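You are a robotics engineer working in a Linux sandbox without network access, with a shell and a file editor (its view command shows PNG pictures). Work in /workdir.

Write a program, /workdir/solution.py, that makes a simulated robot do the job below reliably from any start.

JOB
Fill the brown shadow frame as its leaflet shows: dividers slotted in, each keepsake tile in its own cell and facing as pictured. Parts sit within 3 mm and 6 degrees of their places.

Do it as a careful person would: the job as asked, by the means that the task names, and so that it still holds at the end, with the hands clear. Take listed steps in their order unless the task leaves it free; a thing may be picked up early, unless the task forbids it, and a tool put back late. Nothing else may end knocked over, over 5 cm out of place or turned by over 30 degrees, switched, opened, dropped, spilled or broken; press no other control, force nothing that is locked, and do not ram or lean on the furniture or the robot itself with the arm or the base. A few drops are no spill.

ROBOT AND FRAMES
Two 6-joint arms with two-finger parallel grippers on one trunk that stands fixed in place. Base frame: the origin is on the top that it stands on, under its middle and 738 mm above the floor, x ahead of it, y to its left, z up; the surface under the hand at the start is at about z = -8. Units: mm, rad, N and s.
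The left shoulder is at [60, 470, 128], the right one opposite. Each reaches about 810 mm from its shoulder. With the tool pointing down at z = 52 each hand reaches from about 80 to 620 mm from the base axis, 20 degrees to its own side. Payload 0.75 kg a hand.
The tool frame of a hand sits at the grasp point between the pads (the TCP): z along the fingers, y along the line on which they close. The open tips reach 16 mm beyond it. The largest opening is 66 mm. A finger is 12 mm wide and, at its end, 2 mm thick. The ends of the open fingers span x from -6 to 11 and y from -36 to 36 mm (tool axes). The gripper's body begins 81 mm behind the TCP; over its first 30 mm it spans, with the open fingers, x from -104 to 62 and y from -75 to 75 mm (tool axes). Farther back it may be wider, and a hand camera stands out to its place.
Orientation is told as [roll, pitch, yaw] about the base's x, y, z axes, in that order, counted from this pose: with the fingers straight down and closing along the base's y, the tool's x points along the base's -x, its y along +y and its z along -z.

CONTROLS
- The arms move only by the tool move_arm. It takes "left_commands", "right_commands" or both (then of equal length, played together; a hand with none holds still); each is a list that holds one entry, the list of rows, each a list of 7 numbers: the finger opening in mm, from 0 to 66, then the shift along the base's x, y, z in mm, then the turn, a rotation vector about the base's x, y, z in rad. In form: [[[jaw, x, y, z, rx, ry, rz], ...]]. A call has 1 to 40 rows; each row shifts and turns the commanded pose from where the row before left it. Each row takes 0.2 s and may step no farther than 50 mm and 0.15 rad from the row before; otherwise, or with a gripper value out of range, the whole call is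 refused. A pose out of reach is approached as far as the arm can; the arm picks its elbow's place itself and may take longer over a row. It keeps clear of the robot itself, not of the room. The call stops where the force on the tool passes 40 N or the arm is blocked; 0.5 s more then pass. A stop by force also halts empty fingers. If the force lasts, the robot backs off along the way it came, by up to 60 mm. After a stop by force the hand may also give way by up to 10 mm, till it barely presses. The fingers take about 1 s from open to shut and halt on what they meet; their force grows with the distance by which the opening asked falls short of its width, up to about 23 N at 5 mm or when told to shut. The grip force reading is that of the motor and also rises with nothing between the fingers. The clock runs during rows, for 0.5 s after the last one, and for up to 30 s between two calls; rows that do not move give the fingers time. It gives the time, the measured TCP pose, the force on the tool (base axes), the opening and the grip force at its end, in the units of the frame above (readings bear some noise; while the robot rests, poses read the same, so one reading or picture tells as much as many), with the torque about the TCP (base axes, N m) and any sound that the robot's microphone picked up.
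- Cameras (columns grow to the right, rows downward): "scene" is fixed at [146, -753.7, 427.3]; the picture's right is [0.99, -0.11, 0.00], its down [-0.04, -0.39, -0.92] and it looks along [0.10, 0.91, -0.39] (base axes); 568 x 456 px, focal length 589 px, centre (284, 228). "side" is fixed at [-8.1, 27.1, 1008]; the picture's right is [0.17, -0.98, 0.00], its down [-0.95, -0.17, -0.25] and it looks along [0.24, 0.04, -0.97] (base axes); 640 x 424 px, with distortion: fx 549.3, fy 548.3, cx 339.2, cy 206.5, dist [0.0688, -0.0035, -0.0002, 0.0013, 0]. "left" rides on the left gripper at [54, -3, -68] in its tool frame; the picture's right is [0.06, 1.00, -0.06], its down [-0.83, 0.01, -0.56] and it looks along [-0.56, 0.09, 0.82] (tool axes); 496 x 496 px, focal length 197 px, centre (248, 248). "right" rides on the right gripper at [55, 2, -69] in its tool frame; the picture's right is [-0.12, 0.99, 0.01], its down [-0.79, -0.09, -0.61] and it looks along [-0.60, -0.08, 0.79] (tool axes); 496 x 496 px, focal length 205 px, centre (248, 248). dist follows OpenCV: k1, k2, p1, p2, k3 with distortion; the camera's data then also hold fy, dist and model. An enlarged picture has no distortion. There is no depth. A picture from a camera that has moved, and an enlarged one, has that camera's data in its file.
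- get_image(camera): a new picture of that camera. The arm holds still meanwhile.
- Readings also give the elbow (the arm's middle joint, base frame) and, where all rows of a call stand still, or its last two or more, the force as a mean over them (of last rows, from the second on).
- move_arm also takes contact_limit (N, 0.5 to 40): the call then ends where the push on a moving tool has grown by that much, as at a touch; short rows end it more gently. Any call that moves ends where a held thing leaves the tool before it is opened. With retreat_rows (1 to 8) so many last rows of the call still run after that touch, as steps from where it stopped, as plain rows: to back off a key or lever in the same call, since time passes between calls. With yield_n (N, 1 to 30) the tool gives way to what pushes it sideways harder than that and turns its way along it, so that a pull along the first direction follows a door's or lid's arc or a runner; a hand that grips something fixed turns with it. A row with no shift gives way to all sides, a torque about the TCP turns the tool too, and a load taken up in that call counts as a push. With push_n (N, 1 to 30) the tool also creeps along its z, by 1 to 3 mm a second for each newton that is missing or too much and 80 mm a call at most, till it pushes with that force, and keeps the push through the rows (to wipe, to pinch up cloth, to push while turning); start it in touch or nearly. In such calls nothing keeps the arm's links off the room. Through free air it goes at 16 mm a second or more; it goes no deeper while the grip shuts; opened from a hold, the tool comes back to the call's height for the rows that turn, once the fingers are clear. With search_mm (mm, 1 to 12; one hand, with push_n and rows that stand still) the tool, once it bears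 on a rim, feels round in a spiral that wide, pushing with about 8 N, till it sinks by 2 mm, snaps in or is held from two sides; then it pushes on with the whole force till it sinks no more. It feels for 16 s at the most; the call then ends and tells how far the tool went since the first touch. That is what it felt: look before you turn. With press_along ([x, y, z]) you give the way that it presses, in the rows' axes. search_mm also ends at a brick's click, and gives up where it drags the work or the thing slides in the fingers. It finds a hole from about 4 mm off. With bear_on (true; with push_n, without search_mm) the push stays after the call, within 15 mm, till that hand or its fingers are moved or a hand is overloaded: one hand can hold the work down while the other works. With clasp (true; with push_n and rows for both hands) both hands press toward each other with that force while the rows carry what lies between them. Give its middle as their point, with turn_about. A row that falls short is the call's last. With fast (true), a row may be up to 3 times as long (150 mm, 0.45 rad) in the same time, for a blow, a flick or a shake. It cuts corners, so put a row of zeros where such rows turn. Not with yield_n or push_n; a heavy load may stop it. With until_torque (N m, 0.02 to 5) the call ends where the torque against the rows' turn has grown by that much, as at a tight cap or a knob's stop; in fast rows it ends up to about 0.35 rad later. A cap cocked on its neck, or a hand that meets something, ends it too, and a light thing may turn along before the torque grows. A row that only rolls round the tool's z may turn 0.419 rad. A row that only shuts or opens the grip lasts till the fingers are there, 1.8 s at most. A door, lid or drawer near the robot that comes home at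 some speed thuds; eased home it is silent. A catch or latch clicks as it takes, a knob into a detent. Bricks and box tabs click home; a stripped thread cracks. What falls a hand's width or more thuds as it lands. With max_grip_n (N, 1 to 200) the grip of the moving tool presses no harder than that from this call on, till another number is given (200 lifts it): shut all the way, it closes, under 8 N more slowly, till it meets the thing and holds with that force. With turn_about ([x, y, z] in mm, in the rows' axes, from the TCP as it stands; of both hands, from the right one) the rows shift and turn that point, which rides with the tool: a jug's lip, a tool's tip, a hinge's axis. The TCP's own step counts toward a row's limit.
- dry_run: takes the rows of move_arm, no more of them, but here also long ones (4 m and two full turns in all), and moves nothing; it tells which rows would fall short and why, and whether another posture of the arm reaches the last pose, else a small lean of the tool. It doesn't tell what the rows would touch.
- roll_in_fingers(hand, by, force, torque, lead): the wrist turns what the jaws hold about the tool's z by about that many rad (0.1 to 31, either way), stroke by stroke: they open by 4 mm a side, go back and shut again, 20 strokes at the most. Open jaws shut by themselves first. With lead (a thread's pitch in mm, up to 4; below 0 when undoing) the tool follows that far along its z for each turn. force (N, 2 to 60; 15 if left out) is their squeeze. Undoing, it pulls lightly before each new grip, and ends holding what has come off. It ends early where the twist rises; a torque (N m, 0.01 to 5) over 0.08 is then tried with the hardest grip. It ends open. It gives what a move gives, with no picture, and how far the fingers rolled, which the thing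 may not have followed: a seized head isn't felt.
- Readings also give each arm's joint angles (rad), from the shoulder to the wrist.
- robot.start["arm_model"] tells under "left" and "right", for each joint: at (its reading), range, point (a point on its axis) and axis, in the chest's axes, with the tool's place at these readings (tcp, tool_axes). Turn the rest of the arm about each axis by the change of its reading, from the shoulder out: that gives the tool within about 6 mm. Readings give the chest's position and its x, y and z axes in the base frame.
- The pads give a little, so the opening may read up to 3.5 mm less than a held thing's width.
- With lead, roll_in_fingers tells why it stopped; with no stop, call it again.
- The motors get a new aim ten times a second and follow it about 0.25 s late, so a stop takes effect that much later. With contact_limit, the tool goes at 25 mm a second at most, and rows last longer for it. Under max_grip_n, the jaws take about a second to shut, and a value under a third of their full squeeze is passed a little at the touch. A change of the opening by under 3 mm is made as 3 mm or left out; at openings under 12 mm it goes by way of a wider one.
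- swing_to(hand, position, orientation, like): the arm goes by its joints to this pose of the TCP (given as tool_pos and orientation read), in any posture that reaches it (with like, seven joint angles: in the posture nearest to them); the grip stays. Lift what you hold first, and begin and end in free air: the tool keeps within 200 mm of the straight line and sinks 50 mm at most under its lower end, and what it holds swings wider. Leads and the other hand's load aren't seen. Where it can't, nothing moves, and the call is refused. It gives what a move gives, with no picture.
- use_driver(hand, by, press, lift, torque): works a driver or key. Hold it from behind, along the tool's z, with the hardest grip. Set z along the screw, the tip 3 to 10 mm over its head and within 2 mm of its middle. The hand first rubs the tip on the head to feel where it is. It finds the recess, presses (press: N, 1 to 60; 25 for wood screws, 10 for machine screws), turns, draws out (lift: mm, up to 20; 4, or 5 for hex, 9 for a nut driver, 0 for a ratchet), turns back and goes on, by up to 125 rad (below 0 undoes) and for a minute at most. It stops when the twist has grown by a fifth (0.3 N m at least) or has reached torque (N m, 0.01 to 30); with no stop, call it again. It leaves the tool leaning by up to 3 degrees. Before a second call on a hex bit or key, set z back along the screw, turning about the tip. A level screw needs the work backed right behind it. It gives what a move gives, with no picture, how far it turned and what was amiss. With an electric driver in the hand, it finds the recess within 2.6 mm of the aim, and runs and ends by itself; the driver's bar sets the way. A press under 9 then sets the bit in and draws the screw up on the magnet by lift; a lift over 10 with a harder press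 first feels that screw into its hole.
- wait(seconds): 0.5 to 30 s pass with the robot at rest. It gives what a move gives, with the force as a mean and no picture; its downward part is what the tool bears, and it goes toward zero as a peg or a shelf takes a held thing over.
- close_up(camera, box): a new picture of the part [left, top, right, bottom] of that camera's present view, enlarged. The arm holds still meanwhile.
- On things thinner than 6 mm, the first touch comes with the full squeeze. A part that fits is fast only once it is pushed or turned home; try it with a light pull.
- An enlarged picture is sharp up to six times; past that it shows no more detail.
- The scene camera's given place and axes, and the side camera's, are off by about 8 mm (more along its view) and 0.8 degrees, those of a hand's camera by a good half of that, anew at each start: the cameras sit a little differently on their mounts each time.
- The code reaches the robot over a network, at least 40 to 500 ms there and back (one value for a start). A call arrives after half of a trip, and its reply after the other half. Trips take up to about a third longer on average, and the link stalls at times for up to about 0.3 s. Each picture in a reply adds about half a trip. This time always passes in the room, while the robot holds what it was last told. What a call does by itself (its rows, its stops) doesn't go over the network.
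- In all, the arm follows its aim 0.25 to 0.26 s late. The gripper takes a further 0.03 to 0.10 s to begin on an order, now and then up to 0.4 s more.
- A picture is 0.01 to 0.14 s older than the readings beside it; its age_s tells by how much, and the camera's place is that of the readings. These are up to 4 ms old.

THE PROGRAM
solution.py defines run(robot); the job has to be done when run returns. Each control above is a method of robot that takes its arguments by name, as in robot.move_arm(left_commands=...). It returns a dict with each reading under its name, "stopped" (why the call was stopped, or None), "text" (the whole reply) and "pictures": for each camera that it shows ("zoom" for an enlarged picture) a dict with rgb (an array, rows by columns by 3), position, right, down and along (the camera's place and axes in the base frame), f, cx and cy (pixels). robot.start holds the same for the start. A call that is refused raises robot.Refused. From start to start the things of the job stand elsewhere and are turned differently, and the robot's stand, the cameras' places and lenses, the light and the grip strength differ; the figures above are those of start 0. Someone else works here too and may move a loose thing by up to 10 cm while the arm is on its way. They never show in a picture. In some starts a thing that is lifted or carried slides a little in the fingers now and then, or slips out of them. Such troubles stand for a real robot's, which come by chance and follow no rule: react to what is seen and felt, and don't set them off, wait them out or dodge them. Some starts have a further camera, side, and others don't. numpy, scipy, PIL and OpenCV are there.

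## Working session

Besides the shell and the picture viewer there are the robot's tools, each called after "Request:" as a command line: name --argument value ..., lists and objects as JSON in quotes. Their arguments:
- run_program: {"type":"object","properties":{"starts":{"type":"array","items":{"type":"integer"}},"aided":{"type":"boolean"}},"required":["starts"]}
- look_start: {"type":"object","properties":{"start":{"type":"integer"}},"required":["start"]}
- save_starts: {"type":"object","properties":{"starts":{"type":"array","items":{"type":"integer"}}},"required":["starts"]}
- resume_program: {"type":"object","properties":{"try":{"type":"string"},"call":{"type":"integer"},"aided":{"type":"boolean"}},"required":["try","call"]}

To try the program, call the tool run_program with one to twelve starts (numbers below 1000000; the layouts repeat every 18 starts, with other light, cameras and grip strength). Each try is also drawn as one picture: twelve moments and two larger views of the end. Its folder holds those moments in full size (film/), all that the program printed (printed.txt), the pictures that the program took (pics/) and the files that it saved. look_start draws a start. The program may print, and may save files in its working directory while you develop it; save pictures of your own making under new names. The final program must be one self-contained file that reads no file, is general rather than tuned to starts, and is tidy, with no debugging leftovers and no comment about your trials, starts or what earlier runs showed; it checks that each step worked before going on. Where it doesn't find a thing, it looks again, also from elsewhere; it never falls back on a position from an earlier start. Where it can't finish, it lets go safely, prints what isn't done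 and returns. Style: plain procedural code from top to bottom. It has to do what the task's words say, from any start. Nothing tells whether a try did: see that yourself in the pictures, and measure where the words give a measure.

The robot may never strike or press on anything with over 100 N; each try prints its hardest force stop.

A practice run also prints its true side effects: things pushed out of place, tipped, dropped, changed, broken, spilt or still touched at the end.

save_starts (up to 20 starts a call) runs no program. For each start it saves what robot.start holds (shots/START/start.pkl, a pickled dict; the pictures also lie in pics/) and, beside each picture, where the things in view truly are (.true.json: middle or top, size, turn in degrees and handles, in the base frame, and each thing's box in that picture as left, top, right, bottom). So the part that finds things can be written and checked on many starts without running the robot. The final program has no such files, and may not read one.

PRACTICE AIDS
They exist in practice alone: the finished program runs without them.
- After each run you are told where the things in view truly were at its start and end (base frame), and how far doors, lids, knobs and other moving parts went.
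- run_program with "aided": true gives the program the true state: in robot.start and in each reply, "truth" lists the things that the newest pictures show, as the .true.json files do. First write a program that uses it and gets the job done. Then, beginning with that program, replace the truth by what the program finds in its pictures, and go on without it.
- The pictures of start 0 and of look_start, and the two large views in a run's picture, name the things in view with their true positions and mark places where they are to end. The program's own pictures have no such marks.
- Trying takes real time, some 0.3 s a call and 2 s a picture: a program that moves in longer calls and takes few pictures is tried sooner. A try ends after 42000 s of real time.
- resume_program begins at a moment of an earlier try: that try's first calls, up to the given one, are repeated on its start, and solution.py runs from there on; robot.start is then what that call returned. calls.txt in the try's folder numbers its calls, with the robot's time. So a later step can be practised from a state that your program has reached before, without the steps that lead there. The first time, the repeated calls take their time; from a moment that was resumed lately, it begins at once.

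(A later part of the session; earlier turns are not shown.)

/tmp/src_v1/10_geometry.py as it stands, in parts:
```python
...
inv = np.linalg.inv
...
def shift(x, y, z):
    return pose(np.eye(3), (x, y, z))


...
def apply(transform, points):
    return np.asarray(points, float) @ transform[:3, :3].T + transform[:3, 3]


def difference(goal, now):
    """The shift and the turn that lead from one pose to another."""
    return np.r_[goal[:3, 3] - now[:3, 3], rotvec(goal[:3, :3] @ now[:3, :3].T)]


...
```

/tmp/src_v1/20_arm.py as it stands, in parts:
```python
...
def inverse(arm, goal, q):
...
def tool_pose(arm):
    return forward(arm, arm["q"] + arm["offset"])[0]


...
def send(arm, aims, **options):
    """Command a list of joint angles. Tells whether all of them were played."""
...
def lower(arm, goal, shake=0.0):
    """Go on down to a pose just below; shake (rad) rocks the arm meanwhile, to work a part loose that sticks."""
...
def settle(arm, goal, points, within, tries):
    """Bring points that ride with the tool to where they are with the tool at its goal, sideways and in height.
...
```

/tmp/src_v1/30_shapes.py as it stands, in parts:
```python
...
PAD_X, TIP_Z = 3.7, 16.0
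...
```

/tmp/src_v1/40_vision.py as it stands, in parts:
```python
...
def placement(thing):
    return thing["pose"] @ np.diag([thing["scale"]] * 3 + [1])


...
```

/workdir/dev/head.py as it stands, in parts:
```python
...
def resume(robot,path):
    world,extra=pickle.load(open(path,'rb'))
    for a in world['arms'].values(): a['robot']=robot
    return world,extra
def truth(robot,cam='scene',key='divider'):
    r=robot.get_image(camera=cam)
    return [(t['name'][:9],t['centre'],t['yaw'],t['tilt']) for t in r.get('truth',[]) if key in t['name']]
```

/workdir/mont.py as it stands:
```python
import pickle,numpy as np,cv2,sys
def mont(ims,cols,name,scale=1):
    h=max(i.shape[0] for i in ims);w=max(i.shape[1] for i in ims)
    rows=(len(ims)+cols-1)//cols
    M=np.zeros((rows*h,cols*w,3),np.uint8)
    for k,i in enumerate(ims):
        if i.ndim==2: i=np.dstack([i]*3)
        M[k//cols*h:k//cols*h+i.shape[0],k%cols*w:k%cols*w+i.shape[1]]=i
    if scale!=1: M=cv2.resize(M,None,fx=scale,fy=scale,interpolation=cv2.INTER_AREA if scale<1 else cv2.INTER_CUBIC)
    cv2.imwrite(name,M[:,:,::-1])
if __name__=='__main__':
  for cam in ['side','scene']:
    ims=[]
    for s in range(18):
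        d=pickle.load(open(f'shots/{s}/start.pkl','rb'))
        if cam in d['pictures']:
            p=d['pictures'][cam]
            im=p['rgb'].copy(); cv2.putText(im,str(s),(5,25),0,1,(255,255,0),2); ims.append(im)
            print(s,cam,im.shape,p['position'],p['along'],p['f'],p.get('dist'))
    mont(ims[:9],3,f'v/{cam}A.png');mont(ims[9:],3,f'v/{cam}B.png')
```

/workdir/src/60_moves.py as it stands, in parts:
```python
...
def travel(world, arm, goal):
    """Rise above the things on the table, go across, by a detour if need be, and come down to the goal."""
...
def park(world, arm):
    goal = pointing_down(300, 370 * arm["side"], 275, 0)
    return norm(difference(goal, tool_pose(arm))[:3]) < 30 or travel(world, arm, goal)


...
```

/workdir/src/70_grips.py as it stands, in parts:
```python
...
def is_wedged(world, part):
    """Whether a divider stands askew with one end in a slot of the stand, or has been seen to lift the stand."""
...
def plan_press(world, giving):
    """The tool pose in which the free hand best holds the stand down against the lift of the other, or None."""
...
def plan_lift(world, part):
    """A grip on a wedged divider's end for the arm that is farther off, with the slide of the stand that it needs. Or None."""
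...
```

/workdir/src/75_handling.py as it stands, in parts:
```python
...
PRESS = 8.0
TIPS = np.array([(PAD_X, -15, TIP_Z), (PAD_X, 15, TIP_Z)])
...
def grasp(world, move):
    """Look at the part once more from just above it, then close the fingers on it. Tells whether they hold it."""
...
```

```bash
cd /workdir && cat dev/head.py dev/load.py dev/sub.py dev/c3.py dev/t_w1.py build.py; ls runs | tail -20
```

```text
import pickle, time
STAT=[]
np.set_printoptions(suppress=True,linewidth=200,precision=2)
def log(*a): print(*a,file=open('log.txt','a'))
def draw(v,things,k=1.5,text=None):
    im=np.clip(v['image'],0,255).astype(np.uint8);im[v['clear']==0,0]+=25
    im=cv2.resize(im,None,fx=k,fy=k,interpolation=cv2.INTER_CUBIC)
    for i,th in enumerate(things):
        P,n,d=visible_edges(v,th,[o for o in things if o is not th])
        for u in (pixels(v,P)+.5)*k-.5: cv2.circle(im,(int(u[0]*16),int(u[1]*16)),16,[(0,255,0),(255,0,255),(0,255,255)][min(i,2)],-1,cv2.LINE_AA,4)
    if text: cv2.putText(im,text,(4,im.shape[0]-8),0,.6,(255,255,0),2)
    return im
NV=[0]
def keep_view(view,picture):
    import os
    os.makedirs('views',exist_ok=True);NV[0]+=1;view['n']=NV[0]
    pickle.dump(dict(view,image=cv2.imencode('.jpg',picture['rgb'],[cv2.IMWRITE_JPEG_QUALITY,97,cv2.IMWRITE_JPEG_SAMPLING_FACTOR,cv2.IMWRITE_JPEG_SAMPLING_FACTOR_444])[1],clear=cv2.imencode('.png',view['clear'])[1]),open(f'views/{NV[0]:03d}.pkl','wb'))
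def load_view(run,n):
    v=pickle.load(open(f'{run}/views/{n:03d}.pkl','rb'))
    v['image']=cv2.GaussianBlur(cv2.imdecode(v['image'],1).astype(np.float32),(0,0),.8);v['clear']=cv2.imdecode(v['clear'],0);return v
STEPS=[]
def d6(a,b=np.eye(4)):
    d=inv(b)@a;return np.r_[d[:3,3],np.degrees(rotvec(d[:3,:3]))]
def save(name,v,things,k=1.5): cv2.imwrite(name+'.jpg',draw(v,things,k,name)[:,:,::-1])
def summary():
    L=open('log.txt').read().split('\n');o=[]
    for l in L:
        if l.startswith('== pick'): o.append(' '+l.split()[2][:2]+l.split()[3][0].upper())
        elif l.startswith('  peck'): o.append('.')
        elif l.startswith('  sink') and l.split()[1]!='0': o.append('~')
        elif l.startswith('set down'): o.append('v')
        elif l.startswith('relocate'): o.append('r')
        elif l.startswith('seated?'): o.append('?')
        elif l[:3] in('STO','DRY','HEA'): o.append('['+l[:40]+']')
    print(''.join(o)[:600],'pics',NV[0],'cpu',round(time.process_time()))
def dump(world,extra=None):
    import os,copy
    os.makedirs('worlds',exist_ok=True)
    arms=list(world['arms'].values());keep=[(a['robot'],a['lens']) for a in arms]
    for a in arms: a['robot']=None;a['lens']=dict(a['lens'],rgb=np.zeros(np.shape(a['lens']['rgb'])[:2]+(0,)))
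    pickle.dump((world,extra),open(f'worlds/{NV[0]:03d}.pkl','wb'))
    for a,k in zip(arms,keep): a['robot'],a['lens']=k
def resume(robot,path):
    world,extra=pickle.load(open(path,'rb'))
    for a in world['arms'].values(): a['robot']=robot
    return world,extra
def truth(robot,cam='scene',key='divider'):
    r=robot.get_image(camera=cam)
    return [(t['name'][:9],t['centre'],t['yaw'],t['tilt']) for t in r.get('truth',[]) if key in t['name']]
import glob,sys
sys.path[:0]=['/workdir','/workdir/dev']
from mont import mont
for f in sorted(glob.glob('/workdir/src/*.py')):
    exec(compile(open(f).read(),f,'exec'))
    if '10_' in f: exec(open('/workdir/dev/head.py').read())
def log(*a): print(*a)
def shapefit(groups,maker,par,sps=(8,5,3,2,1.2,.8),doubt=(5,5,5,.1,.1,.1)):
    names=list(par)
    E=lambda sh:np.vstack([p['edges'] for p in sh])[:,:3]
    for sp in sps:
        H=np.eye(len(names))*sp*sp*2;b=np.zeros(len(names));rs=[]
        sh=maker(**par);P0=E(sh);dP=[(E(maker(**{**par,k:par[k]+1e-6}))-P0)/1e-6 for k in names]
        for vs,th,others in groups:
            th['shape']=sh;th.update(fit(vs,th,others,doubt,sp));A=[];B=[];Y=[]
            for v in vs:
                t=edge_terms(v,th,others,sp)
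                if not t: continue
                P,g,off,q=t;idx=v['kept']
                w=q*np.exp(-.5*(off/sp)**2);ws=w.sum(1);y=(w*off).sum(1)/(ws+1e-9);wt=np.sqrt(ws/(ws+.15));R=th['pose'][:3,:3]
                A.append(np.c_[g@R,np.cross(P-th['pose'][:3,3],g)@R]*wt[:,None]);Y.append(y*wt)
                B.append(np.stack([((x[idx]@R.T*th['scale'])*g).sum(1) for x in dP],1)*wt[:,None])
            if not A: continue
            A=np.vstack(A+[np.diag(1/np.array(doubt))]);B=np.vstack(B+[np.zeros((6,len(names)))]);Y=np.concatenate(Y+[np.zeros(6)])
            B-=A@np.linalg.lstsq(A,B,rcond=None)[0]
            H+=B.T@B;b+=B.T@Y;rs.append(th['score'])
        x=np.linalg.solve(H,b)
        for k,d in zip(names,x): par[k]+=d
    print(np.round(rs,2),{k:round(float(v),2) for k,v in par.items()})
    return par
KN={'long divider':'long','short divider':'short','thread spool tile':'spool','heart tile':'heart','toy truck tile':'truck','star tile':'star','photo block tile':'photo','divider stand':'stand','shadow frame':'frame','frame leaflet':'leaflet'}
RUNS=sorted(glob.glob('/workdir/runs/019_*')+glob.glob('/workdir/runs/020_*'))
def data(run):
    arms,fr,V,T=pickle.load(open(run+'/log.pkl','rb'))
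    def lv(n,cal=True):
        v=load_view(run,n);a=arms[v['arm']]
        if cal: v['pose']=forward(a,v['q']+a['offset'])[0]@a['mount']
        return v
    TT={}
    for t in T: TT.setdefault(KN.get(t['name']),[]).append(t)
    return arms,fr,{KN.get(k,k):[lv(n) for n in v] for k,v in V.items()},TT,lv
def load_world(run,n):
    f=[f for f in sorted(glob.glob(run+'/worlds/*.pkl')) if int(f[-7:-4])<=n][-1]
    return pickle.load(open(f,'rb'))
class Fake:
    def __init__(s,n): s.start=pickle.load(open(f'/workdir/shots/{n}/start.pkl','rb'))
def sub(f,a,b):
    f='/workdir/src/'+[x for x in __import__('os').listdir('/workdir/src') if x.startswith(str(f))][0] if isinstance(f,int) else f
    s=open(f).read();assert s.count(a)==1,(f,a,s.count(a));open(f,'w').write(s.replace(a,b,1))
def between(f,a,b,new):
    f='/workdir/src/'+[x for x in __import__('os').listdir('/workdir/src') if x.startswith(str(f))][0]
    s=open(f).read();i=s.index(a);j=s.index(b,i) if b else len(s);open(f,'w').write(s[:i]+new+s[j:])
exec(open('/workdir/dev/load.py').read())
for run in sorted(glob.glob('runs/023_*')):
    w,(kind,seats,parts)=pickle.load(open(sorted(glob.glob(run+'/worlds/*'))[0],'rb'));w['stuck']=[]
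    places=[w['frame']['pose']@s for s in seats]
    for p in w['loose']:
        if not is_wedged(w,p): continue
        t=time.time();o=grip_options(w,p,by_end=True);R=[x for x in o if x['arm']['name']=='right']
        print(run,p['kind'],middle_of(p),len(o),[round(x['cost'],1) for x in R])
        if not R:
            g=plan_drag(w,p);print('  drag',g and (g['drag'][:2,3],g['cost'],plan_press(w,g,True) is not None),time.time()-t)
            if not g: continue
            for th in w['loose']:
                if lies_over(middle_of(th),w['stand'],0): th['pose']=g['drag']@th['pose']
            w['stand']['pose']=g['drag']@w['stand']['pose'];R=[g]
        pr=plan_press(w,R[0],False)
        print('  press',pr is not None and (apply(inv(placement(w['stand']))@pr,(PAD_X,0,16)),pr[:3,2]),'grip',apply(inv(placement(w['stand']))@p['pose']@R[0]['grip'],(PAD_X,0,16)),R[0]['grip'][:3,2],time.time()-t)
        tk=plan_taking(w,R[0],places);print('  take',tk and (tk['cost'],d6(tk['meeting']),d6(tk['grip']@pose(DOWN,0))),time.time()-t)
def press_pose(world, arm, part, lift_at):
    stand, options = world["stand"], []
    edges = lambda point: np.r_[(70, 80) - point[:2], (70, 80) + point[:2]]
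    lifted = np.maximum(edges(apply(inv(placement(stand)), lift_at)), 1)
    for x, y, tilt, roll in grid(range(-60, 61, 10), range(-70, 71, 10), (0.55, 0.8), (0, -QUARTER, QUARTER)):
        place = apply(placement(stand), (x, y, STAND_HEIGHT + 3))
        tool = pinch_pose(place, np.arctan2(*(place - arm["points"][0])[1::-1]) + QUARTER, -tilt)
        tool = nudged(tool, np.r_[0, 0, 0, roll * tool[:3, 2]], place)
        options.append(((edges(np.array((x, y))) / lifted).min(), tool, (x,y,tilt,roll)))
    things = others_of(world, None)
    for lev, tool, tag in sorted(options, key=lambda o: -o[0]):
        if finger_room(things, shift(0, 0, 2) @ tool, 0) < 3: continue
        q = joints_for(arm, tool)
        if q is not None and arm_room(dict(world, gap=8), arm, q) > 0:
            log('press', lev, tag, q)
            return tool
def run(robot):
    world,(kind,seats,parts)=resume(robot,'/workdir/runs/023_startSS/worlds/NN.pkl')
    places=[world["frame"]["pose"] @ seat for seat in seats]
    parts=[p for p in parts if 0.07<abs(np.sin(yaw_of(p['pose'])-yaw_of(world['stand']['pose'])))<.14]
    move=best_move(world,[o for p in parts for o in grip_options(world,p)],places)
    arm=move['arm'];helper=arm['other']
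    park(world,helper);print(grasp(world,move));print(truth(robot))
    helper['jaw']=0
    tool=press_pose(world,helper,move['part'],tool_pose(arm)[:3,3])
    near=dict(world,gap=0)
    print(travel(near,helper,tool@shift(0,0,-45)))
    v=look(helper,corners(world['stand']))
    f=locate([v],world['stand'],others_of(world,world['stand']),(6,6,6,.02,.02,.03),18,.05);print(f['score'],f['count'],d6(f['pose'],world['stand']['pose']));save('a',v,[f])
    tool=shift(*(apply(f['pose']@inv(world['stand']['pose']),tool[:3,3])-tool[:3,3]))@tool
    glide(helper,shift(0,0,6)@tool@shift(0,0,-10),10)
    settle(helper,shift(0,0,6)@tool,TIPS,(2,2),4)
    for d in (3,10,20,30):
        lower(helper,shift(0,0,-d)@tool);print(d,difference(tool_pose(helper),tool)[:3],helper['force'])
    top=tool_pose(arm)
    for h in (3,6,10,15,20,28,36):
        q=joints_for(arm,shift(0,0,h)@top);aims,_=aims_along(arm,q,5);send(arm,aims[-2:]+aims[-1:]*2)
        print(h,difference(tool_pose(arm),top)[:3],arm['force'],helper['force'],[t[1:] for t in truth(robot) if t[0][0] in 'ld'])
    save('b',look(arm),[])
    print(open('log.txt').read())
import glob,sys,re
mode=sys.argv[1];out=[]
for f in sorted(glob.glob('/workdir/src/*.py')):
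    s=open(f).read()
    if mode=='final': s=''.join(l for l in s.splitlines(True) if not l.rstrip().endswith('# DEV'))
    out.append(s.strip('\n')+'\n')
    if '10_' in f and mode!='final': out.append(open('/workdir/dev/head.py').read())
if mode not in('final','dev'): out.append(open(mode).read())
s='\n\n'.join(out);compile(s,'solution.py','exec');open('/workdir/solution.py','w').write(s)
020_start8
021_start1
021_start9
022_start0
022_start4
022_start6
023_start0
023_start10
023_start2
023_start3
023_start5
023_start6
023_start7
023_start8
024_start8
025_start8
026_start0
026_start2
026_start5
026_start8
```

```bash
cd /workdir && grep -n -m12 -B12 -A3 "DRY" runs/026_start2/log.txt | cut -c1-420 | head -90; wc -l runs/026_start2/calls.txt
```

```text
85-STOP stopped in row 5 (right hand): the held thing left the tool; the commanded pose is now the measured one []
86-set down False [ 164.79 -126.93   82.98]
87-  divider long True 55 0.96 563 [ 180.56 -133.13   -4.53]
88-== pick long right 0.1 [ 77.33  12.    11.14 -90.    -0.    -0.  ]
89-hover 62 0.97 215 [-0.79 -0.09 -0.43  0.    0.07 -0.07]
90-  pressing [-0.5  0.2  6.2] [-0.77  0.74  1.92]
91-  pressing [-0.3 -1.2 -0.7] [-1.74 -0.38  2.01]
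92-shut 21.5 22.3 [ 1.86  0.04 -2.04 -0.    0.01  0.  ]
93-    hold 63 [0.69 0.72] 120 [ 0.31 -0.91  0.23 -1.28  0.13 -0.28]
94-  offered 64 0.43 268 [-0.52 -0.1  -1.55  2.72  1.07 -0.19]
95-hover 65 0.73 317 [-0.19 -0.31  0.35 -1.93 -0.59  0.6 ]
96-shut 2.2 3.1 [-1.    0.18 -0.   -0.    0.    0.  ]
97:DRY left hand would fall short: row 19 (row 19: the arm is stretched; short by 5.0 mm and 0.052 rad; no clear posture reaches the last pose from here; it does with the tool turned by [-0.349, -0.367, -0.105] rad about the base axes)
98:DRY left hand would fall short: row 1 (row 1: the arm is stretched; short by 13.0 mm and 0.035 rad; another posture of the arm reaches the last pose)
99:DRY left hand would fall short: row 1 (row 1: the arm is stretched; short by 21.0 mm and 0.07 rad; another posture of the arm reaches the last pose)
100:DRY left hand would fall short: row 1 (row 1: the arm is stretched; short by 18.0 mm and 0.07 rad; another posture of the arm reaches the last pose)
101:DRY left hand would fall short: row 1 (row 1: the arm is stretched; short by 18.0 mm and 0.07 rad; another posture of the arm reaches the last pose)
102-set down True [ 135.52 -103.68   84.69]
103:DRY left hand would fall short: row 1 (row 1: the arm is stretched; short by 19.0 mm and 0.07 rad; another posture of the arm reaches the last pose)
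104:DRY left hand would fall short: row 1 (row 1: the arm is stretched; short by 19.0 mm and 0.07 rad; another posture of the arm reaches the last pose)
105:DRY left hand would fall short: row 1 (row 1: the arm is stretched; short by 20.0 mm and 0.07 rad; another posture of the arm reaches the last pose)
106:DRY left hand would fall short: row 1 (row 1: the arm is stretched; short by 18.0 mm and 0.07 rad; another posture of the arm reaches the last pose)
107:DRY left hand would fall short: row 1 (row 1: the arm is stretched; short by 18.0 mm and 0.07 rad; another posture of the arm reaches the last pose)
108:DRY left hand would fall short: row 1 (row 1: the arm is stretched; short by 20.0 mm and 0.07 rad; another posture of the arm reaches the last pose)
109:DRY left hand would fall short: row 1 (row 1: the arm is stretched; short by 19.0 mm and 0.07 rad; another posture of the arm reaches the last pose)
110-DRY left hand would fall short: row 1 (row 1: the arm is stretched; short by 20.0 mm and 0.07 rad; another posture of the arm reaches the last pose)
111-DRY left hand would fall short: row 1 (row 1: the arm is stretched; short by 20.0 mm and 0.07 rad; another posture of the arm reaches the last pose)
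112-DRY left hand would fall short: row 1 (row 1: the arm is stretched; short by 20.0 mm and 0.07 rad; another posture of the arm reaches the last pose)
26364 runs/026_start2/calls.txt
```

```bash
cd /workdir && grep -n "STOP\|DRY" runs/02[1-6]*/log.txt | cut -c1-330 | awk -F: '{c[$1]++; if (c[$1]<7) print}'
```

```text
runs/021_start1/log.txt:170:STOP stopped in row 7 (right hand): the held thing left the tool; the commanded pose is now the measured one []
runs/023_start2/log.txt:32:STOP None ["left hand out of reach, approached as far as the arm can: row 1 (row 1: the arm can't take that pose from this posture; short by 0.0 mm and 0.052 rad)"]
runs/023_start6/log.txt:48:STOP stopped in row 1 (left hand): the force on the tool passed its limit at 44 N (the readings are from after the stop); the commanded pose is now the measured one []
runs/023_start6/log.txt:90:STOP stopped in row 6 (left hand): the held thing left the tool; the commanded pose is now the measured one []
runs/023_start6/log.txt:96:STOP stopped in row 1 (left hand): the force on the tool passed its limit at 44 N (the readings are from after the stop); the commanded pose is now the measured one []
runs/023_start6/log.txt:105:STOP stopped in row 7 (left hand): the held thing left the tool; the commanded pose is now the measured one []
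runs/023_start6/log.txt:114:STOP stopped in row 9 (left hand): the held thing left the tool; the commanded pose is now the measured one []
runs/026_start2/log.txt:76:STOP stopped in row 6 (right hand): the arm was blocked; the commanded pose is now the measured one []
runs/026_start2/log.txt:85:STOP stopped in row 5 (right hand): the held thing left the tool; the commanded pose is now the measured one []
runs/026_start2/log.txt:97:DRY left hand would fall short: row 19 (row 19: the arm is stretched; short by 5.0 mm and 0.052 rad; no clear posture reaches the last pose from here; it does with the tool turned by [-0.349, -0.367, -0.105] rad about the base axes)
runs/026_start2/log.txt:98:DRY left hand would fall short: row 1 (row 1: the arm is stretched; short by 13.0 mm and 0.035 rad; another posture of the arm reaches the last pose)
runs/026_start2/log.txt:99:DRY left hand would fall short: row 1 (row 1: the arm is stretched; short by 21.0 mm and 0.07 rad; another posture of the arm reaches the last pose)
runs/026_start2/log.txt:100:DRY left hand would fall short: row 1 (row 1: the arm is stretched; short by 18.0 mm and 0.07 rad; another posture of the arm reaches the last pose)
runs/026_start5/log.txt:56:STOP stopped in row 5 (right hand): the held thing left the tool; the commanded pose is now the measured one []
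runs/026_start5/log.txt:65:STOP stopped in row 6 (right hand): the arm was blocked; the commanded pose is now the measured one []
runs/026_start5/log.txt:68:DRY left hand would fall short: row 12, 13 (row 12: the arm is stretched; short by 4.0 mm and 0.0 rad; no clear posture reaches the last pose from here; it does with the tool turned by [-0.506, 0.017, 0.157] rad about the base axes)
runs/026_start5/log.txt:71:STOP None ['left hand out of reach, approached as far as the arm can: row 17 (row 17: the arm is stretched; short by 5.0 mm and 0.017 rad)']
runs/026_start8/log.txt:126:STOP stopped in row 9 (left hand): the held thing left the tool; the commanded pose is now the measured one []
runs/026_start8/log.txt:135:STOP stopped in row 6 (right hand): the held thing left the tool; the commanded pose is now the measured one []
runs/026_start8/log.txt:245:STOP stopped in row 9 (right hand): the held thing left the tool; the commanded pose is now the measured one []
```

```bash
cd /workdir && sed -n 1,86p runs/026_start2/log.txt | cut -c1-200 | tail -62; grep -n dry_run runs/026_start2/calls.txt | awk -F: 'NR>1 && $1==p+1 {print; n++; if(n>3) exit} {p=$1}' | cut -c1-300
```

```text
  divider short False 41 0.73 402 [235.85 284.89  13.5 ]
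  divider short False 41 0.78 383 [276.25 289.7   13.72]
== pick long left 1.9 [  7.71   0.    23.86 -22.44   0.   178.6 ]
hover 31 0.88 129 [ 0.12 -0.4  -0.39 -0.17 -0.    0.04]
shut 2.2 3.1 [-0.08 -0.13 -1.08  0.   -0.    0.  ]
  stand stays? 0.92 0.94
    frame 33 0.95 537 [ 0.56  0.09 -0.32  0.02 -0.05  0.  ]
    frame 34 0.94 436 [ 0.18 -0.06 -0.16 -0.01 -0.   -0.  ]
    frame 35 0.96 650 [-0.44  0.2   1.01 -0.31 -0.08  0.1 ]
    hold 34 [0.47 0.56] 568 [-0.07 -0.14 -0.55  0.06 -0.65 -0.19]
  sight [ 0.09 -0.99 27.98 -0.09 -0.36 -0.39] held [ 0.34 -0.14 -1.62  0.06 -0.86 -0.19]
  peck (0, 0) 8 [-1.98  0.38 28.07  0.09  0.28 -0.07]
    frame 36 0.92 331 [-0.78  0.03  0.18  0.11 -0.01 -0.05]
    frame 37 0.97 748 [-0.23  0.15  0.6  -0.24 -0.08  0.11]
    hold 36 [0.38 0.62] 500 [-0.48 -0.08  0.95 -0.3   2.7   0.04]
  sight [-0.7   0.62 17.43 -0.36  2.97 -0.15] held [-0.16 -0.21 -0.67 -0.24  1.84 -0.15]
  peck (0, 0) 0 [-0.25  0.36 24.58 -0.01  0.01 -0.08]
    frame 38 0.93 349 [ 0.14 -0.16 -0.01 -0.    0.   -0.07]
    frame 39 0.97 749 [-0.47  0.24  0.62 -0.24 -0.09  0.11]
    hold 38 [0.41 0.66] 494 [-0.65  0.07  0.49  0.14  2.09 -0.04]
  sight [-0.75  0.47 17.51  0.02  2.13 -0.  ] held [-0.8  -0.14 -0.16 -0.09  3.93 -0.2 ]
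  peck (0, 0) 2 [-0.08 -0.14 25.45  0.01  0.09 -0.2 ]
    frame 40 0.93 367 [ 0.2   0.24 -0.17 -0.13 -0.04  0.01]
    frame 41 0.97 750 [-0.48  0.27  0.84 -0.1  -0.04  0.13]
    hold 40 [0.31 0.7 ] 523 [-0.7  -0.1   0.64 -0.01  3.03  0.26]
  sight [-0.89 -0.56 16.89  0.07  3.11  0.09] held [-1.46 -0.24  0.52 -0.08  6.96  0.06]
  peck (0.6, 0) 5 [ 0.48 -0.02 24.1   0.11  0.13 -0.16]
    frame 42 0.95 423 [-0.13 -0.19  0.12  0.05 -0.   -0.16]
    frame 43 0.97 747 [-0.3   0.07  0.65 -0.15 -0.06  0.13]
    hold 42 [0.76 0.75] 572 [-0.07  0.12  0.12  0.25  0.22 -0.  ]
  sight [ 0.29  0.36 19.28 -0.31  0.58 -0.01] held [-1.46 -0.24  0.52 -0.08  6.96  0.06]
  peck (-0.6, 0) 8 [-0.39 -0.22 23.97 -0.1  -0.14  0.02]
    frame 44 0.97 437 [ 0.13 -0.23  0.08  0.01 -0.01  0.05]
    frame 45 0.97 740 [-0.33  0.4   0.67 -0.2  -0.02  0.12]
    hold 44 [0.77 0.77] 584 [-0.02  0.17  0.09  0.22  0.41 -0.25]
  sight [-0.73 -0.2  20.86 -0.36  0.15  0.02] held [-1.46 -0.24  0.52 -0.08  6.96  0.06]
  peck (0, 0.6) 5 [ 0.02  0.44 23.71 -0.06 -0.02  0.09]
    frame 46 0.93 394 [-0.19  0.17 -0.   -0.02  0.01 -0.04]
    frame 47 0.98 748 [-0.32  0.21  0.54 -0.14 -0.04  0.11]
    hold 46 [0.73 0.75] 567 [-0.07  0.17  0.22  0.29  0.58 -0.14]
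  sight [ 0.28  0.28 15.82 -0.12  0.08  0.18] held [-1.46 -0.24  0.52 -0.08  6.96  0.06]
  sink 0 [-0.87 -0.03 11.03 -0.11  0.37  0.19] [ 1.1  0.8 -1. ]
  sink 0 [ 1.32  1.06  1.32  0.15 -0.27 -0.13] [-0.9  3.7 -0.5]
  sink 1 [ 0.51  0.72  0.13 -0.   -0.04 -0.19] [-1.5  4.5  2.6]
    frame 48 0.94 999 [-0.13  0.8   0.18  0.19 -0.03 -0.17]
    frame 49 0.88 973 [ 0.91  0.24 -0.08 -0.03 -0.01 -0.01]
seated? long 48 [0.78 0.78 0.78 0.78] [-0.31  0.41 -0.5   1.48  0.02 -0.1 ]
press [-4.8  6.9 28.2] [ 0.34  0.55 -1.04]
== pick long right 2.8 [-80.37   0.    24.25   0.   -37.24   0.  ]
hover 50 0.82 209 [-6.94 -0.52  0.82 -0.71 -0.27  0.17]
shut 2.2 3.1 [-1.84  0.05 -1.13 -0.   -0.    0.  ]
STOP stopped in row 6 (right hand): the arm was blocked; the commanded pose is now the measured one []
no route left [185.33 268.23  73.51] [300. 370. 275.]
set down True [129.92 -89.95  -3.9 ]
  divider long True 56 0.97 291 [ 168.3  -137.76   -4.77]
== pick long right 0.1 [ 77.33  12.    11.14 -90.    -0.    -0.  ]
hover 56 0.98 140 [-0.53  0.15 -0.51 -0.   -0.01  0.  ]
  pressing [-0.7 -1.1  6.7] [-0.28  0.59  1.74]
  pressing [-0.4  0.3 -1.7] [-0.27  0.59  2.04]
shut 21.5 22.3 [ 0.14  0.64 -2.05  0.    0.    0.  ]
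STOP stopped in row 5 (right hand): the held thing left the tool; the commanded pose is now the measured one []
set down False [ 164.79 -126.93   82.98]
321:321 617.9 s dry_run
322:322 618.2 s dry_run
325:325 626.1 s dry_run
326:326 626.4 s dry_run
```

```bash
cd /workdir && cat > /tmp/a.py <<'E'
exec(open('/workdir/dev/load.py').read())
for f in sorted(glob.glob('runs/026_start2/worlds/*'))[:12]:
    w,e=pickle.load(open(f,'rb'))
    a=w['arms']['left']
    print(f[-7:],e[0],np.degrees(a['q']),np.degrees(a['sag']),np.degrees(a['offset']),np.degrees(a['aim']-a['q']))
print(a['range'],a['points'],a['axes'],a['zero'])
E
python3 /tmp/a.py
```

```text
030.pkl long [ 25.78  -2.45  96.28  14.09 101.77  25.96] [ 0.14  0.12  0.1  -0.24 -0.42 -0.16] [-0.1   0.44 -0.47 -0.58  1.34  0.51] [-0.1   0.7  -0.44 -0.16 -0.25 -0.62]
049.pkl long [42.65 36.36 43.98 20.5  99.95 44.82] [ 0.32  0.73 -0.98 -0.23  0.46  0.72] [-0.1   0.44 -0.47 -0.58  1.34  0.51] [ 0.39  1.6  -3.22  0.33  1.77  0.95]
055.pkl long [ 23.55 -18.14  99.88   1.98  98.48  22.88] [ 0.27 -2.5   4.77 -2.89 -3.31  0.97] [-0.1   0.44 -0.47 -0.58  1.34  0.51] [-0.21 -3.26  4.44 -3.14 -3.93  0.38]
061.pkl long [ 24.44 -18.49 100.28   0.24  98.47  24.02] [ 0.14 -2.94  4.34 -3.26 -3.32  1.03] [-0.1   0.44 -0.47 -0.58  1.34  0.51] [-0.6  -3.59  3.89 -2.99 -3.94 -0.08]
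065.pkl long [ 90.21  54.88  26.33 -19.11  97.38 -93.29] [-0.35 -3.86  4.39 -1.   -4.76  3.08] [-0.1   0.44 -0.47 -0.58  1.34  0.51] [ -0.52 -10.31  19.37   2.79 -11.95   3.19]
[[-3.05  3.05]
 [-1.82  1.22]
 [ 0.03  3.11]
 [-3.05  3.05]
 [-1.83  2.2 ]
 [-3.05  3.05]] [[ 60.05 469.99  79.9 ]
 [ 60.05 469.99 127.9 ]
 [145.64 363.39 401.6 ]
 [266.32 212.97 454.5 ]
 [326.71 137.87 480.9 ]
 [325.21 139.67 376.2 ]] [[ 0.    0.   -1.  ]
 [ 0.78  0.63  0.  ]
 [ 0.78  0.63  0.  ]
 [-0.6   0.75 -0.26]
 [ 0.78  0.63 -0.  ]
 [ 0.01 -0.02  1.  ]] [0.89 0.27 1.04 0.   1.86 0.89]
```

```bash
cd /workdir && ls shots/2 shots/2/pics && python3 -c "
import json
t=json.load(open('shots/2/pics/000_scene.true.json'));print(json.dumps(t)[:1500])"
```

```text
shots/2:
pics
start.pkl

shots/2/pics:
000_left.json
000_left.png
000_left.true.json
000_right.json
000_right.png
000_right.true.json
000_scene.json
000_scene.png
000_scene.true.json
000_side.json
000_side.png
000_side.true.json
{"time_s": 0.0, "things": [{"name": "shadow frame", "centre": [329.0, 18.0, 7.0], "size": [187.0, 150.0, 27.0], "yaw": -87.0, "tilt": 0, "foot_top_z": [-6.0, 21.0], "box": [275, 210, 386, 277]}, {"name": "long divider", "centre": [143.0, 287.0, 13.0], "size": [176.0, 3.0, 22.0], "yaw": -85.0, "tilt": 0, "foot_top_z": [2.0, 24.0], "box": [213, 172, 222, 210]}, {"name": "short divider", "centre": [238.0, 283.0, 13.0], "size": [139.0, 3.0, 22.0], "yaw": 115.0, "tilt": 0, "foot_top_z": [2.0, 24.0], "box": [247, 174, 280, 203]}, {"name": "long divider", "centre": [203.0, 270.0, 13.0], "size": [176.0, 3.0, 22.0], "yaw": -89.0, "tilt": 0, "foot_top_z": [2.0, 24.0], "box": [243, 173, 250, 212]}, {"name": "short divider", "centre": [278.0, 288.0, 13.0], "size": [139.0, 3.0, 22.0], "yaw": 97.0, "tilt": 0, "foot_top_z": [2.0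, 24.0], "box": [274, 171, 290, 203]}, {"name": "toy truck tile", "centre": [160.0, 17.0, 12.0], "size": [53.0, 41.0, 37.0], "yaw": -121.0, "tilt": 0, "foot_top_z": [-6.0, 30.0], "box": [208, 232, 245, 262]}, {"name": "thread spool tile", "centre": [221.0, -190.0, 15.0], "size": [53.0, 41.0, 42.0], "yaw": 18.0, "tilt": 0, "foot_top_z": [-6.0, 35.0], "box": [249, 287, 296, 329]}, {"name": "heart tile", "centre": [470.0, -302.0, 11.0], "size": [53.0, 41.0, 35.0], "yaw": 97.0, "tilt": 0, "foot_top_z": [-6.0, 28.0], "box": [456, 324, 509, 368]}, {"name": "star tile", "centre": [359.0, -381.0, 11.0], "size": [53.0, 41.0, 35.0], "yaw": 41.0, "tilt": 0, "foot_top_z": [-6.0,
```

```bash
cd /workdir && cat > dev/d1.py <<'E'
import json,glob,numpy as np
for s in list(range(18))+[20,23,26,30]:
    T={}
    for f in glob.glob(f'shots/{s}/pics/*.true.json'):
        for t in json.load(open(f))['things']: T[(t['name'],tuple(t['centre']))]=t
    T=list(T.values())
    st=[t for t in T if 'stand' in t['name']][0];fr=[t for t in T if 'shadow' in t['name']][0]
    a=np.radians(st['yaw']);R=np.array([[np.cos(a),np.sin(a)],[-np.sin(a),np.cos(a)]]);k=fr['size'][0]/184
    o=[]
    for t in T:
        if t['name'].endswith('divider'):
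            p=R@(np.array(t['centre'][:2])-st['centre'][:2])/k;d=(t['yaw']-st['yaw']+90)%180-90
            y=p[1]+np.tan(np.radians(d))*(np.array([-55,55])-p[0])
            o.append(f"{t['name'][0]} x{p[0]:4.0f} {d:4.0f}° ({y[0]:4.0f},{y[1]:4.0f}){' flat' if t['tilt']>30 else ''}")
    print(s,st['centre'][:2],st['yaw'],'fr',fr['centre'][:2],' | '.join(sorted(o)))
E
python3 dev/d1.py
```

```text
0 [295.0, 320.0] -107.0 fr [232.0, -112.0] l x   3   -7° (   8,  -6) | l x  -7   -3° ( -42, -47) | s x   0    0° (  20,  20) | s x   0    0° (  61,  61)
1 [231.0, 278.0] -57.0 fr [194.0, 36.0] l x   0    0° ( -20, -20) | l x  -0    0° ( -60, -60) | s x   0    0° (  21,  21) | s x   1   13° (  47,  73)
2 [218.0, 281.0] -83.0 fr [329.0, 18.0] l x   9   -6° (  -9, -21) | l x -15   -2° ( -71, -75) | s x   0    0° (  59,  59) | s x   0   18° (   2,  37)
3 [298.0, 355.0] -75.0 fr [309.0, 76.0] l x   2   18° ( -77, -41) | l x -19   -1° (  -3,  -5) | s x  -0    0° (  20,  20) | s x  -0    0° (  60,  60)
4 [213.0, 278.0] -118.0 fr [246.0, 50.0] l x  -0    2° (-100, -96) flat | l x  -4    4° ( -48, -40) | s x   0    0° (  60,  60) | s x  -0    0° (  20,  20)
5 [332.0, 328.0] -92.0 fr [170.0, 111.0] l x   1    0° ( -19, -19) | l x -12    6° ( -71, -60) | s x   0    0° (  20,  20) | s x   1    0° (  60,  60)
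6 [95.0, 279.0] -73.0 fr [188.0, 58.0] l x  -2    7° (-106, -92) flat | l x -19    3° ( -37, -31) | s x   1    0° (  61,  61) | s x   1  -14° (  34,   7)
7 [48.0, 248.0] -95.0 fr [245.0, 93.0] l x  -0    0° ( -19, -19) | l x -11    0° ( -46, -46) | s x   0    0° (  20,  20) | s x  -0    0° (  60,  60)
8 [338.0, 226.0] -73.0 fr [191.0, -27.0] l x  -1   -6° ( -19, -31) | l x  -7   -6° ( -60, -71) | s x   1    0° (  60,  60) | s x  -4    2° (  -5,  -1)
9 [226.0, 274.0] -76.0 fr [217.0, 81.0] l x   1   -1° ( -37, -39) | l x  -0    0° ( -60, -60) | s x  -1    0° (  20,  20) | s x  -1    0° (  60,  60)
10 [73.0, 267.0] -67.0 fr [174.0, 26.0] l x  -4    1° ( -75, -73) | l x -17   -3° ( -41, -46) | s x   0    0° (  60,  60) | s x   1    0° (  21,  21)
11 [311.0, 312.0] -117.0 fr [281.0, 55.0] l x   9    0° ( -31, -31) | l x  10    0° ( -71, -71) | s x   0  -14° (  73,  46) | s x   1  -16° (  35,   4)
12 [164.0, 233.0] -80.0 fr [334.0, 45.0] l x  -8    0° ( -20, -20) | l x -12   -6° ( -49, -60) | s x   0    0° (  59,  59) | s x  -1  -14° (  33,   6)
13 [220.0, 274.0] -55.0 fr [328.0, 3.0] l x   4    1° (  -4,  -2) | l x   6    1° ( -39, -38) | s x   0    0° (  60,  60) | s x  -1   -3° (  38,  32)Traceback (most recent call last):
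  File "/workdir/dev/d1.py", line 7, in <module>
    st=[t for t in T if 'stand' in t['name']][0];fr=[t for t in T if 'shadow' in t['name']][0]
       ~~~~~~~~~~~~~~~~~~~~~~~~~~~~~~~~~~~~~~^^^
IndexError: list index out of range
```

```bash
cd /workdir && sed -i 's/for s in list(range(18))+\[20,23,26,30\]:/for s in range(14,36):/; s/    st=\[t for t in T if .stand. in t\[.name.\]\]\[0\]/    if not [t for t in T if "stand" in t["name"]]: continue\n    st=[t for t in T if "stand" in t["name"]][0]/' dev/d1.py && python3 dev/d1.py
```

```text
15 [208.0, 323.0] -52.0 fr [214.0, 82.0] l x   4    0° ( -61, -61) | l x   5    0° ( -20, -20) | s x   4   -2° (   8,   4) | s x  -1   16° (  44,  76)
16 [38.0, 260.0] -107.0 fr [254.0, 66.0] l x   8    1° (  -6,  -4) | l x   8    1° ( -47, -45) | s x   1    0° (  20,  20) | s x   1  -17° (  78,  44)
17 [234.0, 237.0] -100.0 fr [225.0, 49.0] l x -21    1° ( -78, -76) | l x -29    1° ( -39, -37) | s x   0    0° (  59,  59) | s x  -0    0° (  19,  19)
18 [295.0, 320.0] -107.0 fr [232.0, -112.0] l x   4   -7° (   8,  -5) | l x  -7   -3° ( -42, -47) | s x   0    0° (  20,  20) | s x   0    0° (  61,  61)
19 [231.0, 278.0] -57.0 fr [194.0, 36.0] l x   0    0° ( -20, -20) | l x  -0    0° ( -60, -60) | s x   0    0° (  21,  21) | s x   1   13° (  47,  73)
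20 [218.0, 281.0] -83.0 fr [329.0, 18.0] l x   9   -6° (  -9, -21) | l x -15   -2° ( -71, -75) | s x   0    0° (  59,  59) | s x   0   18° (   2,  37)
21 [298.0, 355.0] -75.0 fr [309.0, 76.0] l x   2   18° ( -77, -41) | l x -19   -1° (  -3,  -5) | s x  -0    0° (  20,  20) | s x  -0    0° (  60,  60)
22 [213.0, 278.0] -118.0 fr [246.0, 50.0] l x  -0    2° (-100, -96) flat | l x  -4    4° ( -48, -40) | s x   0    0° (  60,  60) | s x  -0    0° (  20,  20)
23 [332.0, 328.0] -92.0 fr [170.0, 111.0] l x   1    0° ( -19, -19) | l x -12    6° ( -71, -60) | s x   0    0° (  20,  20) | s x   1    0° (  60,  60)
24 [95.0, 279.0] -73.0 fr [188.0, 58.0] l x  -2    7° (-106, -92) flat | l x -19    3° ( -37, -31) | s x   0    0° (  60,  60) | s x   1  -14° (  34,   7)
25 [48.0, 248.0] -95.0 fr [245.0, 93.0] l x  -0    0° ( -19, -19) | l x -11    0° ( -46, -46) | s x   0    0° (  20,  20) | s x  -0    0° (  60,  60)
26 [338.0, 226.0] -73.0 fr [191.0, -27.0] l x  -1   -6° ( -19, -31) | l x  -7   -6° ( -60, -71) | s x   1    0° (  60,  60) | s x  -4    2° (  -5,  -1)
27 [226.0, 274.0] -76.0 fr [217.0, 81.0] l x   1   -1° ( -37, -39) | l x  -0    0° ( -60, -60) | s x  -1    0° (  20,  20) | s x  -1    0° (  60,  60)
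28 [73.0, 267.0] -67.0 fr [174.0, 26.0] l x  -4    1° ( -75, -73) | l x -17   -3° ( -41, -46) | s x   0    0° (  60,  60) | s x   1    0° (  21,  21)
29 [311.0, 312.0] -117.0 fr [281.0, 55.0] l x   9    0° ( -31, -31) | l x  10    0° ( -71, -71) | s x   0  -14° (  73,  46) | s x   1  -16° (  35,   4)
30 [164.0, 233.0] -80.0 fr [334.0, 45.0] l x  -8    0° ( -20, -20) | l x -12   -6° ( -49, -60) | s x   0    0° (  59,  59) | s x  -1  -14° (  33,   6)
31 [220.0, 274.0] -55.0 fr [328.0, 3.0] l x   4    1° (  -4,  -2) | l x   6    1° ( -39, -38) | s x   0    0° (  60,  60) | s x  -1   -3° (  38,  32)
34 [38.0, 260.0] -107.0 fr [254.0, 66.0] l x   8    1° (  -6,  -4) | l x   8    1° ( -47, -45) | s x   1    0° (  20,  20) | s x   1  -17° (  78,  44)
35 [234.0, 237.0] -100.0 fr [225.0, 49.0] l x -21    1° ( -78, -76) | l x -29    1° ( -39, -37) | s x   0    0° (  59,  59) | s x  -0    0° (  19,  19)
```

```bash
cd /workdir && cat > dev/t_w3.py <<'E'
def T(robot): return [t[1:] for t in truth(robot) if t[0][0] in 'ld']
def run(robot):
    world,(kind,seats,parts)=resume(robot,'/workdir/runs/023_start2/worlds/030.pkl')
    world['stuck']=[];world['slid']=np.zeros(3)
    part=[p for p in parts if is_wedged(world,p)][0]
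    giving=plan_lift(world,part);press=plan_press(world,giving)
    giver,helper=giving['arm'],giving['arm']['other']
    print('press at',apply(inv(placement(world['stand']))@press,(PAD_X,0,16)),'grip',apply(inv(placement(world['stand']))@part['pose']@giving['grip'],(PAD_X,0,16)),giving['slide'])
    helper['jaw']=0.
    park(world,giver);travel(world,helper,press@shift(0,0,-45));settle(helper,press@shift(0,0,-30),TIPS,(2,2),4)
    lower(helper,press);lower(helper,shift(0,0,-PRESS)@press);print('press',helper['force'])
    print(grasp(dict(world,gap=0),giving));print(T(robot))
    top=tool_pose(giver);aim0=giver['aim'];q0=giver['q']
    for h in (4,8,12,17,22,28,35,42,50,60):
        q=inverse(giver,shift(0,0,h)@top,q0+giver['offset'])-giver['offset']
        ok=send(giver,[q+giver['sag']]*4)
        r=robot.wait(seconds=0.5)
        print(h,ok,difference(tool_pose(giver),top)[:3],giver['force'],r['left_force'],np.array(r['left_tool_pos']),T(robot))
        if not ok or difference(tool_pose(giver),top)[2]>22: break
    print(r['text'])
    print(open('log.txt').read())
E
python3 build.py dev/t_w3.py
```

```text
(no output)
```

Request:
resume_program --try "023_start2" --call 99 --aided true

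```text
start 2: the program ran to its end; ended at 232 s after 45 calls; force stops 0; side effects: tray comb is still touched; tray long1 is still touched; picture: runs/027_start2/film.png
truly, at the start (base frame, mm): shadow frame middle [329.0, 18.0, 7.0], turned -87.0 degrees; long divider middle [143.0, 287.0, 13.0], turned -85.0 degrees; short divider middle [238.0, 283.0, 13.0], turned 115.0 degrees; long divider middle [203.0, 270.0, 13.0], turned -89.0 degrees; short divider middle [278.0, 288.0, 13.0], turned 97.0 degrees; toy truck tile middle [160.0, 17.0, 12.0], turned -121.0 degrees; thread spool tile middle [221.0, -190.0, 15.0], turned 18.0 degrees; heart tile middle [470.0, -302.0, 11.0], turned 97.0 degrees; star tile middle [359.0, -381.0, 11.0], turned 41.0 degrees; photo block tile middle [434.0, -169.0, 11.0], turned -161.0 degrees; frame leaflet middle [554.0, 118.0, 123.0], turned -76.0 degrees; divider stand middle [218.0, 281.0, 2.0], turned -83.0 degrees; pink album page middle [287.0, -511.0, 14.0], turned -104.0 degrees; title cover middle [375.0, -534.0, 13.0], turned -104.0 degrees
truly, at the end (base frame, mm): shadow frame middle [329.0, 18.0, 7.0], turned -87.0 degrees; long divider middle [145.0, 281.0, 13.0], turned -85.0 degrees; short divider middle [240.0, 276.0, 13.0], turned 114.0 degrees; long divider middle [207.0, 265.0, 41.0], turned -89.0 degrees; short divider middle [280.0, 280.0, 13.0], turned 96.0 degrees; toy truck tile middle [160.0, 17.0, 12.0], turned -121.0 degrees; thread spool tile middle [221.0, -190.0, 15.0], turned 18.0 degrees; heart tile middle [470.0, -302.0, 11.0], turned 97.0 degrees; star tile middle [359.0, -381.0, 11.0], turned 41.0 degrees; photo block tile middle [434.0, -169.0, 11.0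], turned -161.0 degrees; divider stand middle [219.0, 274.0, 2.0], turned -84.0 degrees; frame leaflet middle [554.0, 118.0, 123.0], turned -76.0 degrees
6, 21.8] [182.3 276.7  17.8] [([145.0, 283.0, 13.0], -84.0, 0), ([206.0, 266.0, 13.0], -88.0, 1), ([220.0, 277.0, 2.0], -83.0, 0)]
8 True [ 0.06 -1.01  0.59] [-0.1  0.5 -2.7] [-1.3, 1.1, 22.5] [182.7 276.2  17.7] [([146.0, 282.0, 13.0], -84.0, 0), ([206.0, 265.0, 13.0], -89.0, 1), ([220.0, 276.0, 2.0], -83.0, 0)]
12 True [ 0.07 -1.21  1.09] [ 0.   0.5 -1.3] [-0.9, 1.0, 21.3] [182.7 276.1  17.8] [([146.0, 282.0, 13.0], -84.0, 0), ([206.0, 265.0, 14.0], -89.0, 1), ([220.0, 276.0, 2.0], -83.0, 0)]
17 True [ 0.01 -2.    1.7 ] [ 0.4  2.1 -2.4] [-1.0, 0.3, 20.4] [182.4 275.7  18. ] [([146.0, 282.0, 13.0], -84.0, 0), ([206.0, 264.0, 14.0], -89.0, 1), ([220.0, 276.0, 2.0], -83.0, 0)]
22 True [-0.07 -2.5   2.2 ] [ 2.   5.4 -3.4] [-0.5, -0.4, 21.0] [182.4 275.5  18. ] [([146.0, 282.0, 13.0], -85.0, 0), ([206.0, 264.0, 14.0], -89.0, 1), ([220.0, 276.0, 2.0], -83.0, 0)]
28 True [-0.69 -3.81  3.59] [ 1.5  4.9 -6.6] [-0.2, -0.7, 20.1] [182.4 274.8  17.9] [([145.0, 281.0, 13.0], -85.0, 0), ([205.0, 262.0, 15.0], -89.0, 2), ([220.0, 275.0, 2.0], -83.0, 0)]
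35 True [-1.33 -4.92  5.19] [ 0.4  3.4 -5.9] [-1.2, -1.2, 19.2] [182.1 274.3  17.9] [([145.0, 281.0, 13.0], -85.0, 0), ([205.0, 261.0, 16.0], -89.0, 2), ([220.0, 274.0, 2.0], -83.0, 0)]
42 True [-1.76 -6.02  7.18] [ 0.9  4.6 -7.3] [0.2, -1.3, 19.1] [181.8 274.   17.9] [([145.0, 281.0, 13.0], -85.0, 0), ([205.0, 260.0, 17.0], -90.0, 3), ([219.0, 273.0, 2.0], -84.0, 0)]
50 True [ 1.16 -0.94 32.81] [ 1.2  2.1 -1.6] [-0.6, -0.5, 20.0] [181.9 274.1  17.8] [([145.0, 281.0, 13.0], -85.0, 0), ([207.0, 265.0, 41.0], -89.0, 4), ([219.0, 274.0, 2.0], -84.0, 0)]
time: 231.3
left_tool_pos: [181.9, 274.1, 17.8]
left_orientation: [-0.026, 0.049, 1.6]
left_force: [-0.6, -0.5, 20.0]
left_mean force: [-0.9, -0.71, 19.59]
left_torque: [0.01, -0.07, -0.05]
left_opening: 0.0
left_gripper_force: 21.5
left_joint angles: [1.012, -0.157, 0.0, 2.532, 0.003, 0.71, 2.609]
left_elbow: [66.0, 459.8, 434.2]
right_tool_pos: [210.7, 180.0, 61.8]
right_orientation: [0.032, -0.632, 1.536]
right_force: [1.4, 1.4, -1.9]
right_mean force: [1.17, 1.42, -1.72]
right_torque: [-0.01, -0.01, -0.05]
right_opening: 2.2
right_gripper_force: 29.3
right_joint angles: [1.292, 0.824, 0.0, 0.965, 0.255, 0.759, -0.387]
right_elbow: [132.0, -219.1, 288.0]
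chest position: [-0.0, 0.0, 127.9]
chest axes: [[1.0, 0.0, 0.0001], [0.0, 1.0, 0.0002], [-0.0001, -0.0002, 1.0]]
hover 1 0.89 194 [-7.37  0.73  2.05  0.7  -0.2   0.16]
shut 2.2 3.0 [ 0.45  0.01  0.76  0.    0.   -0.  ]
```

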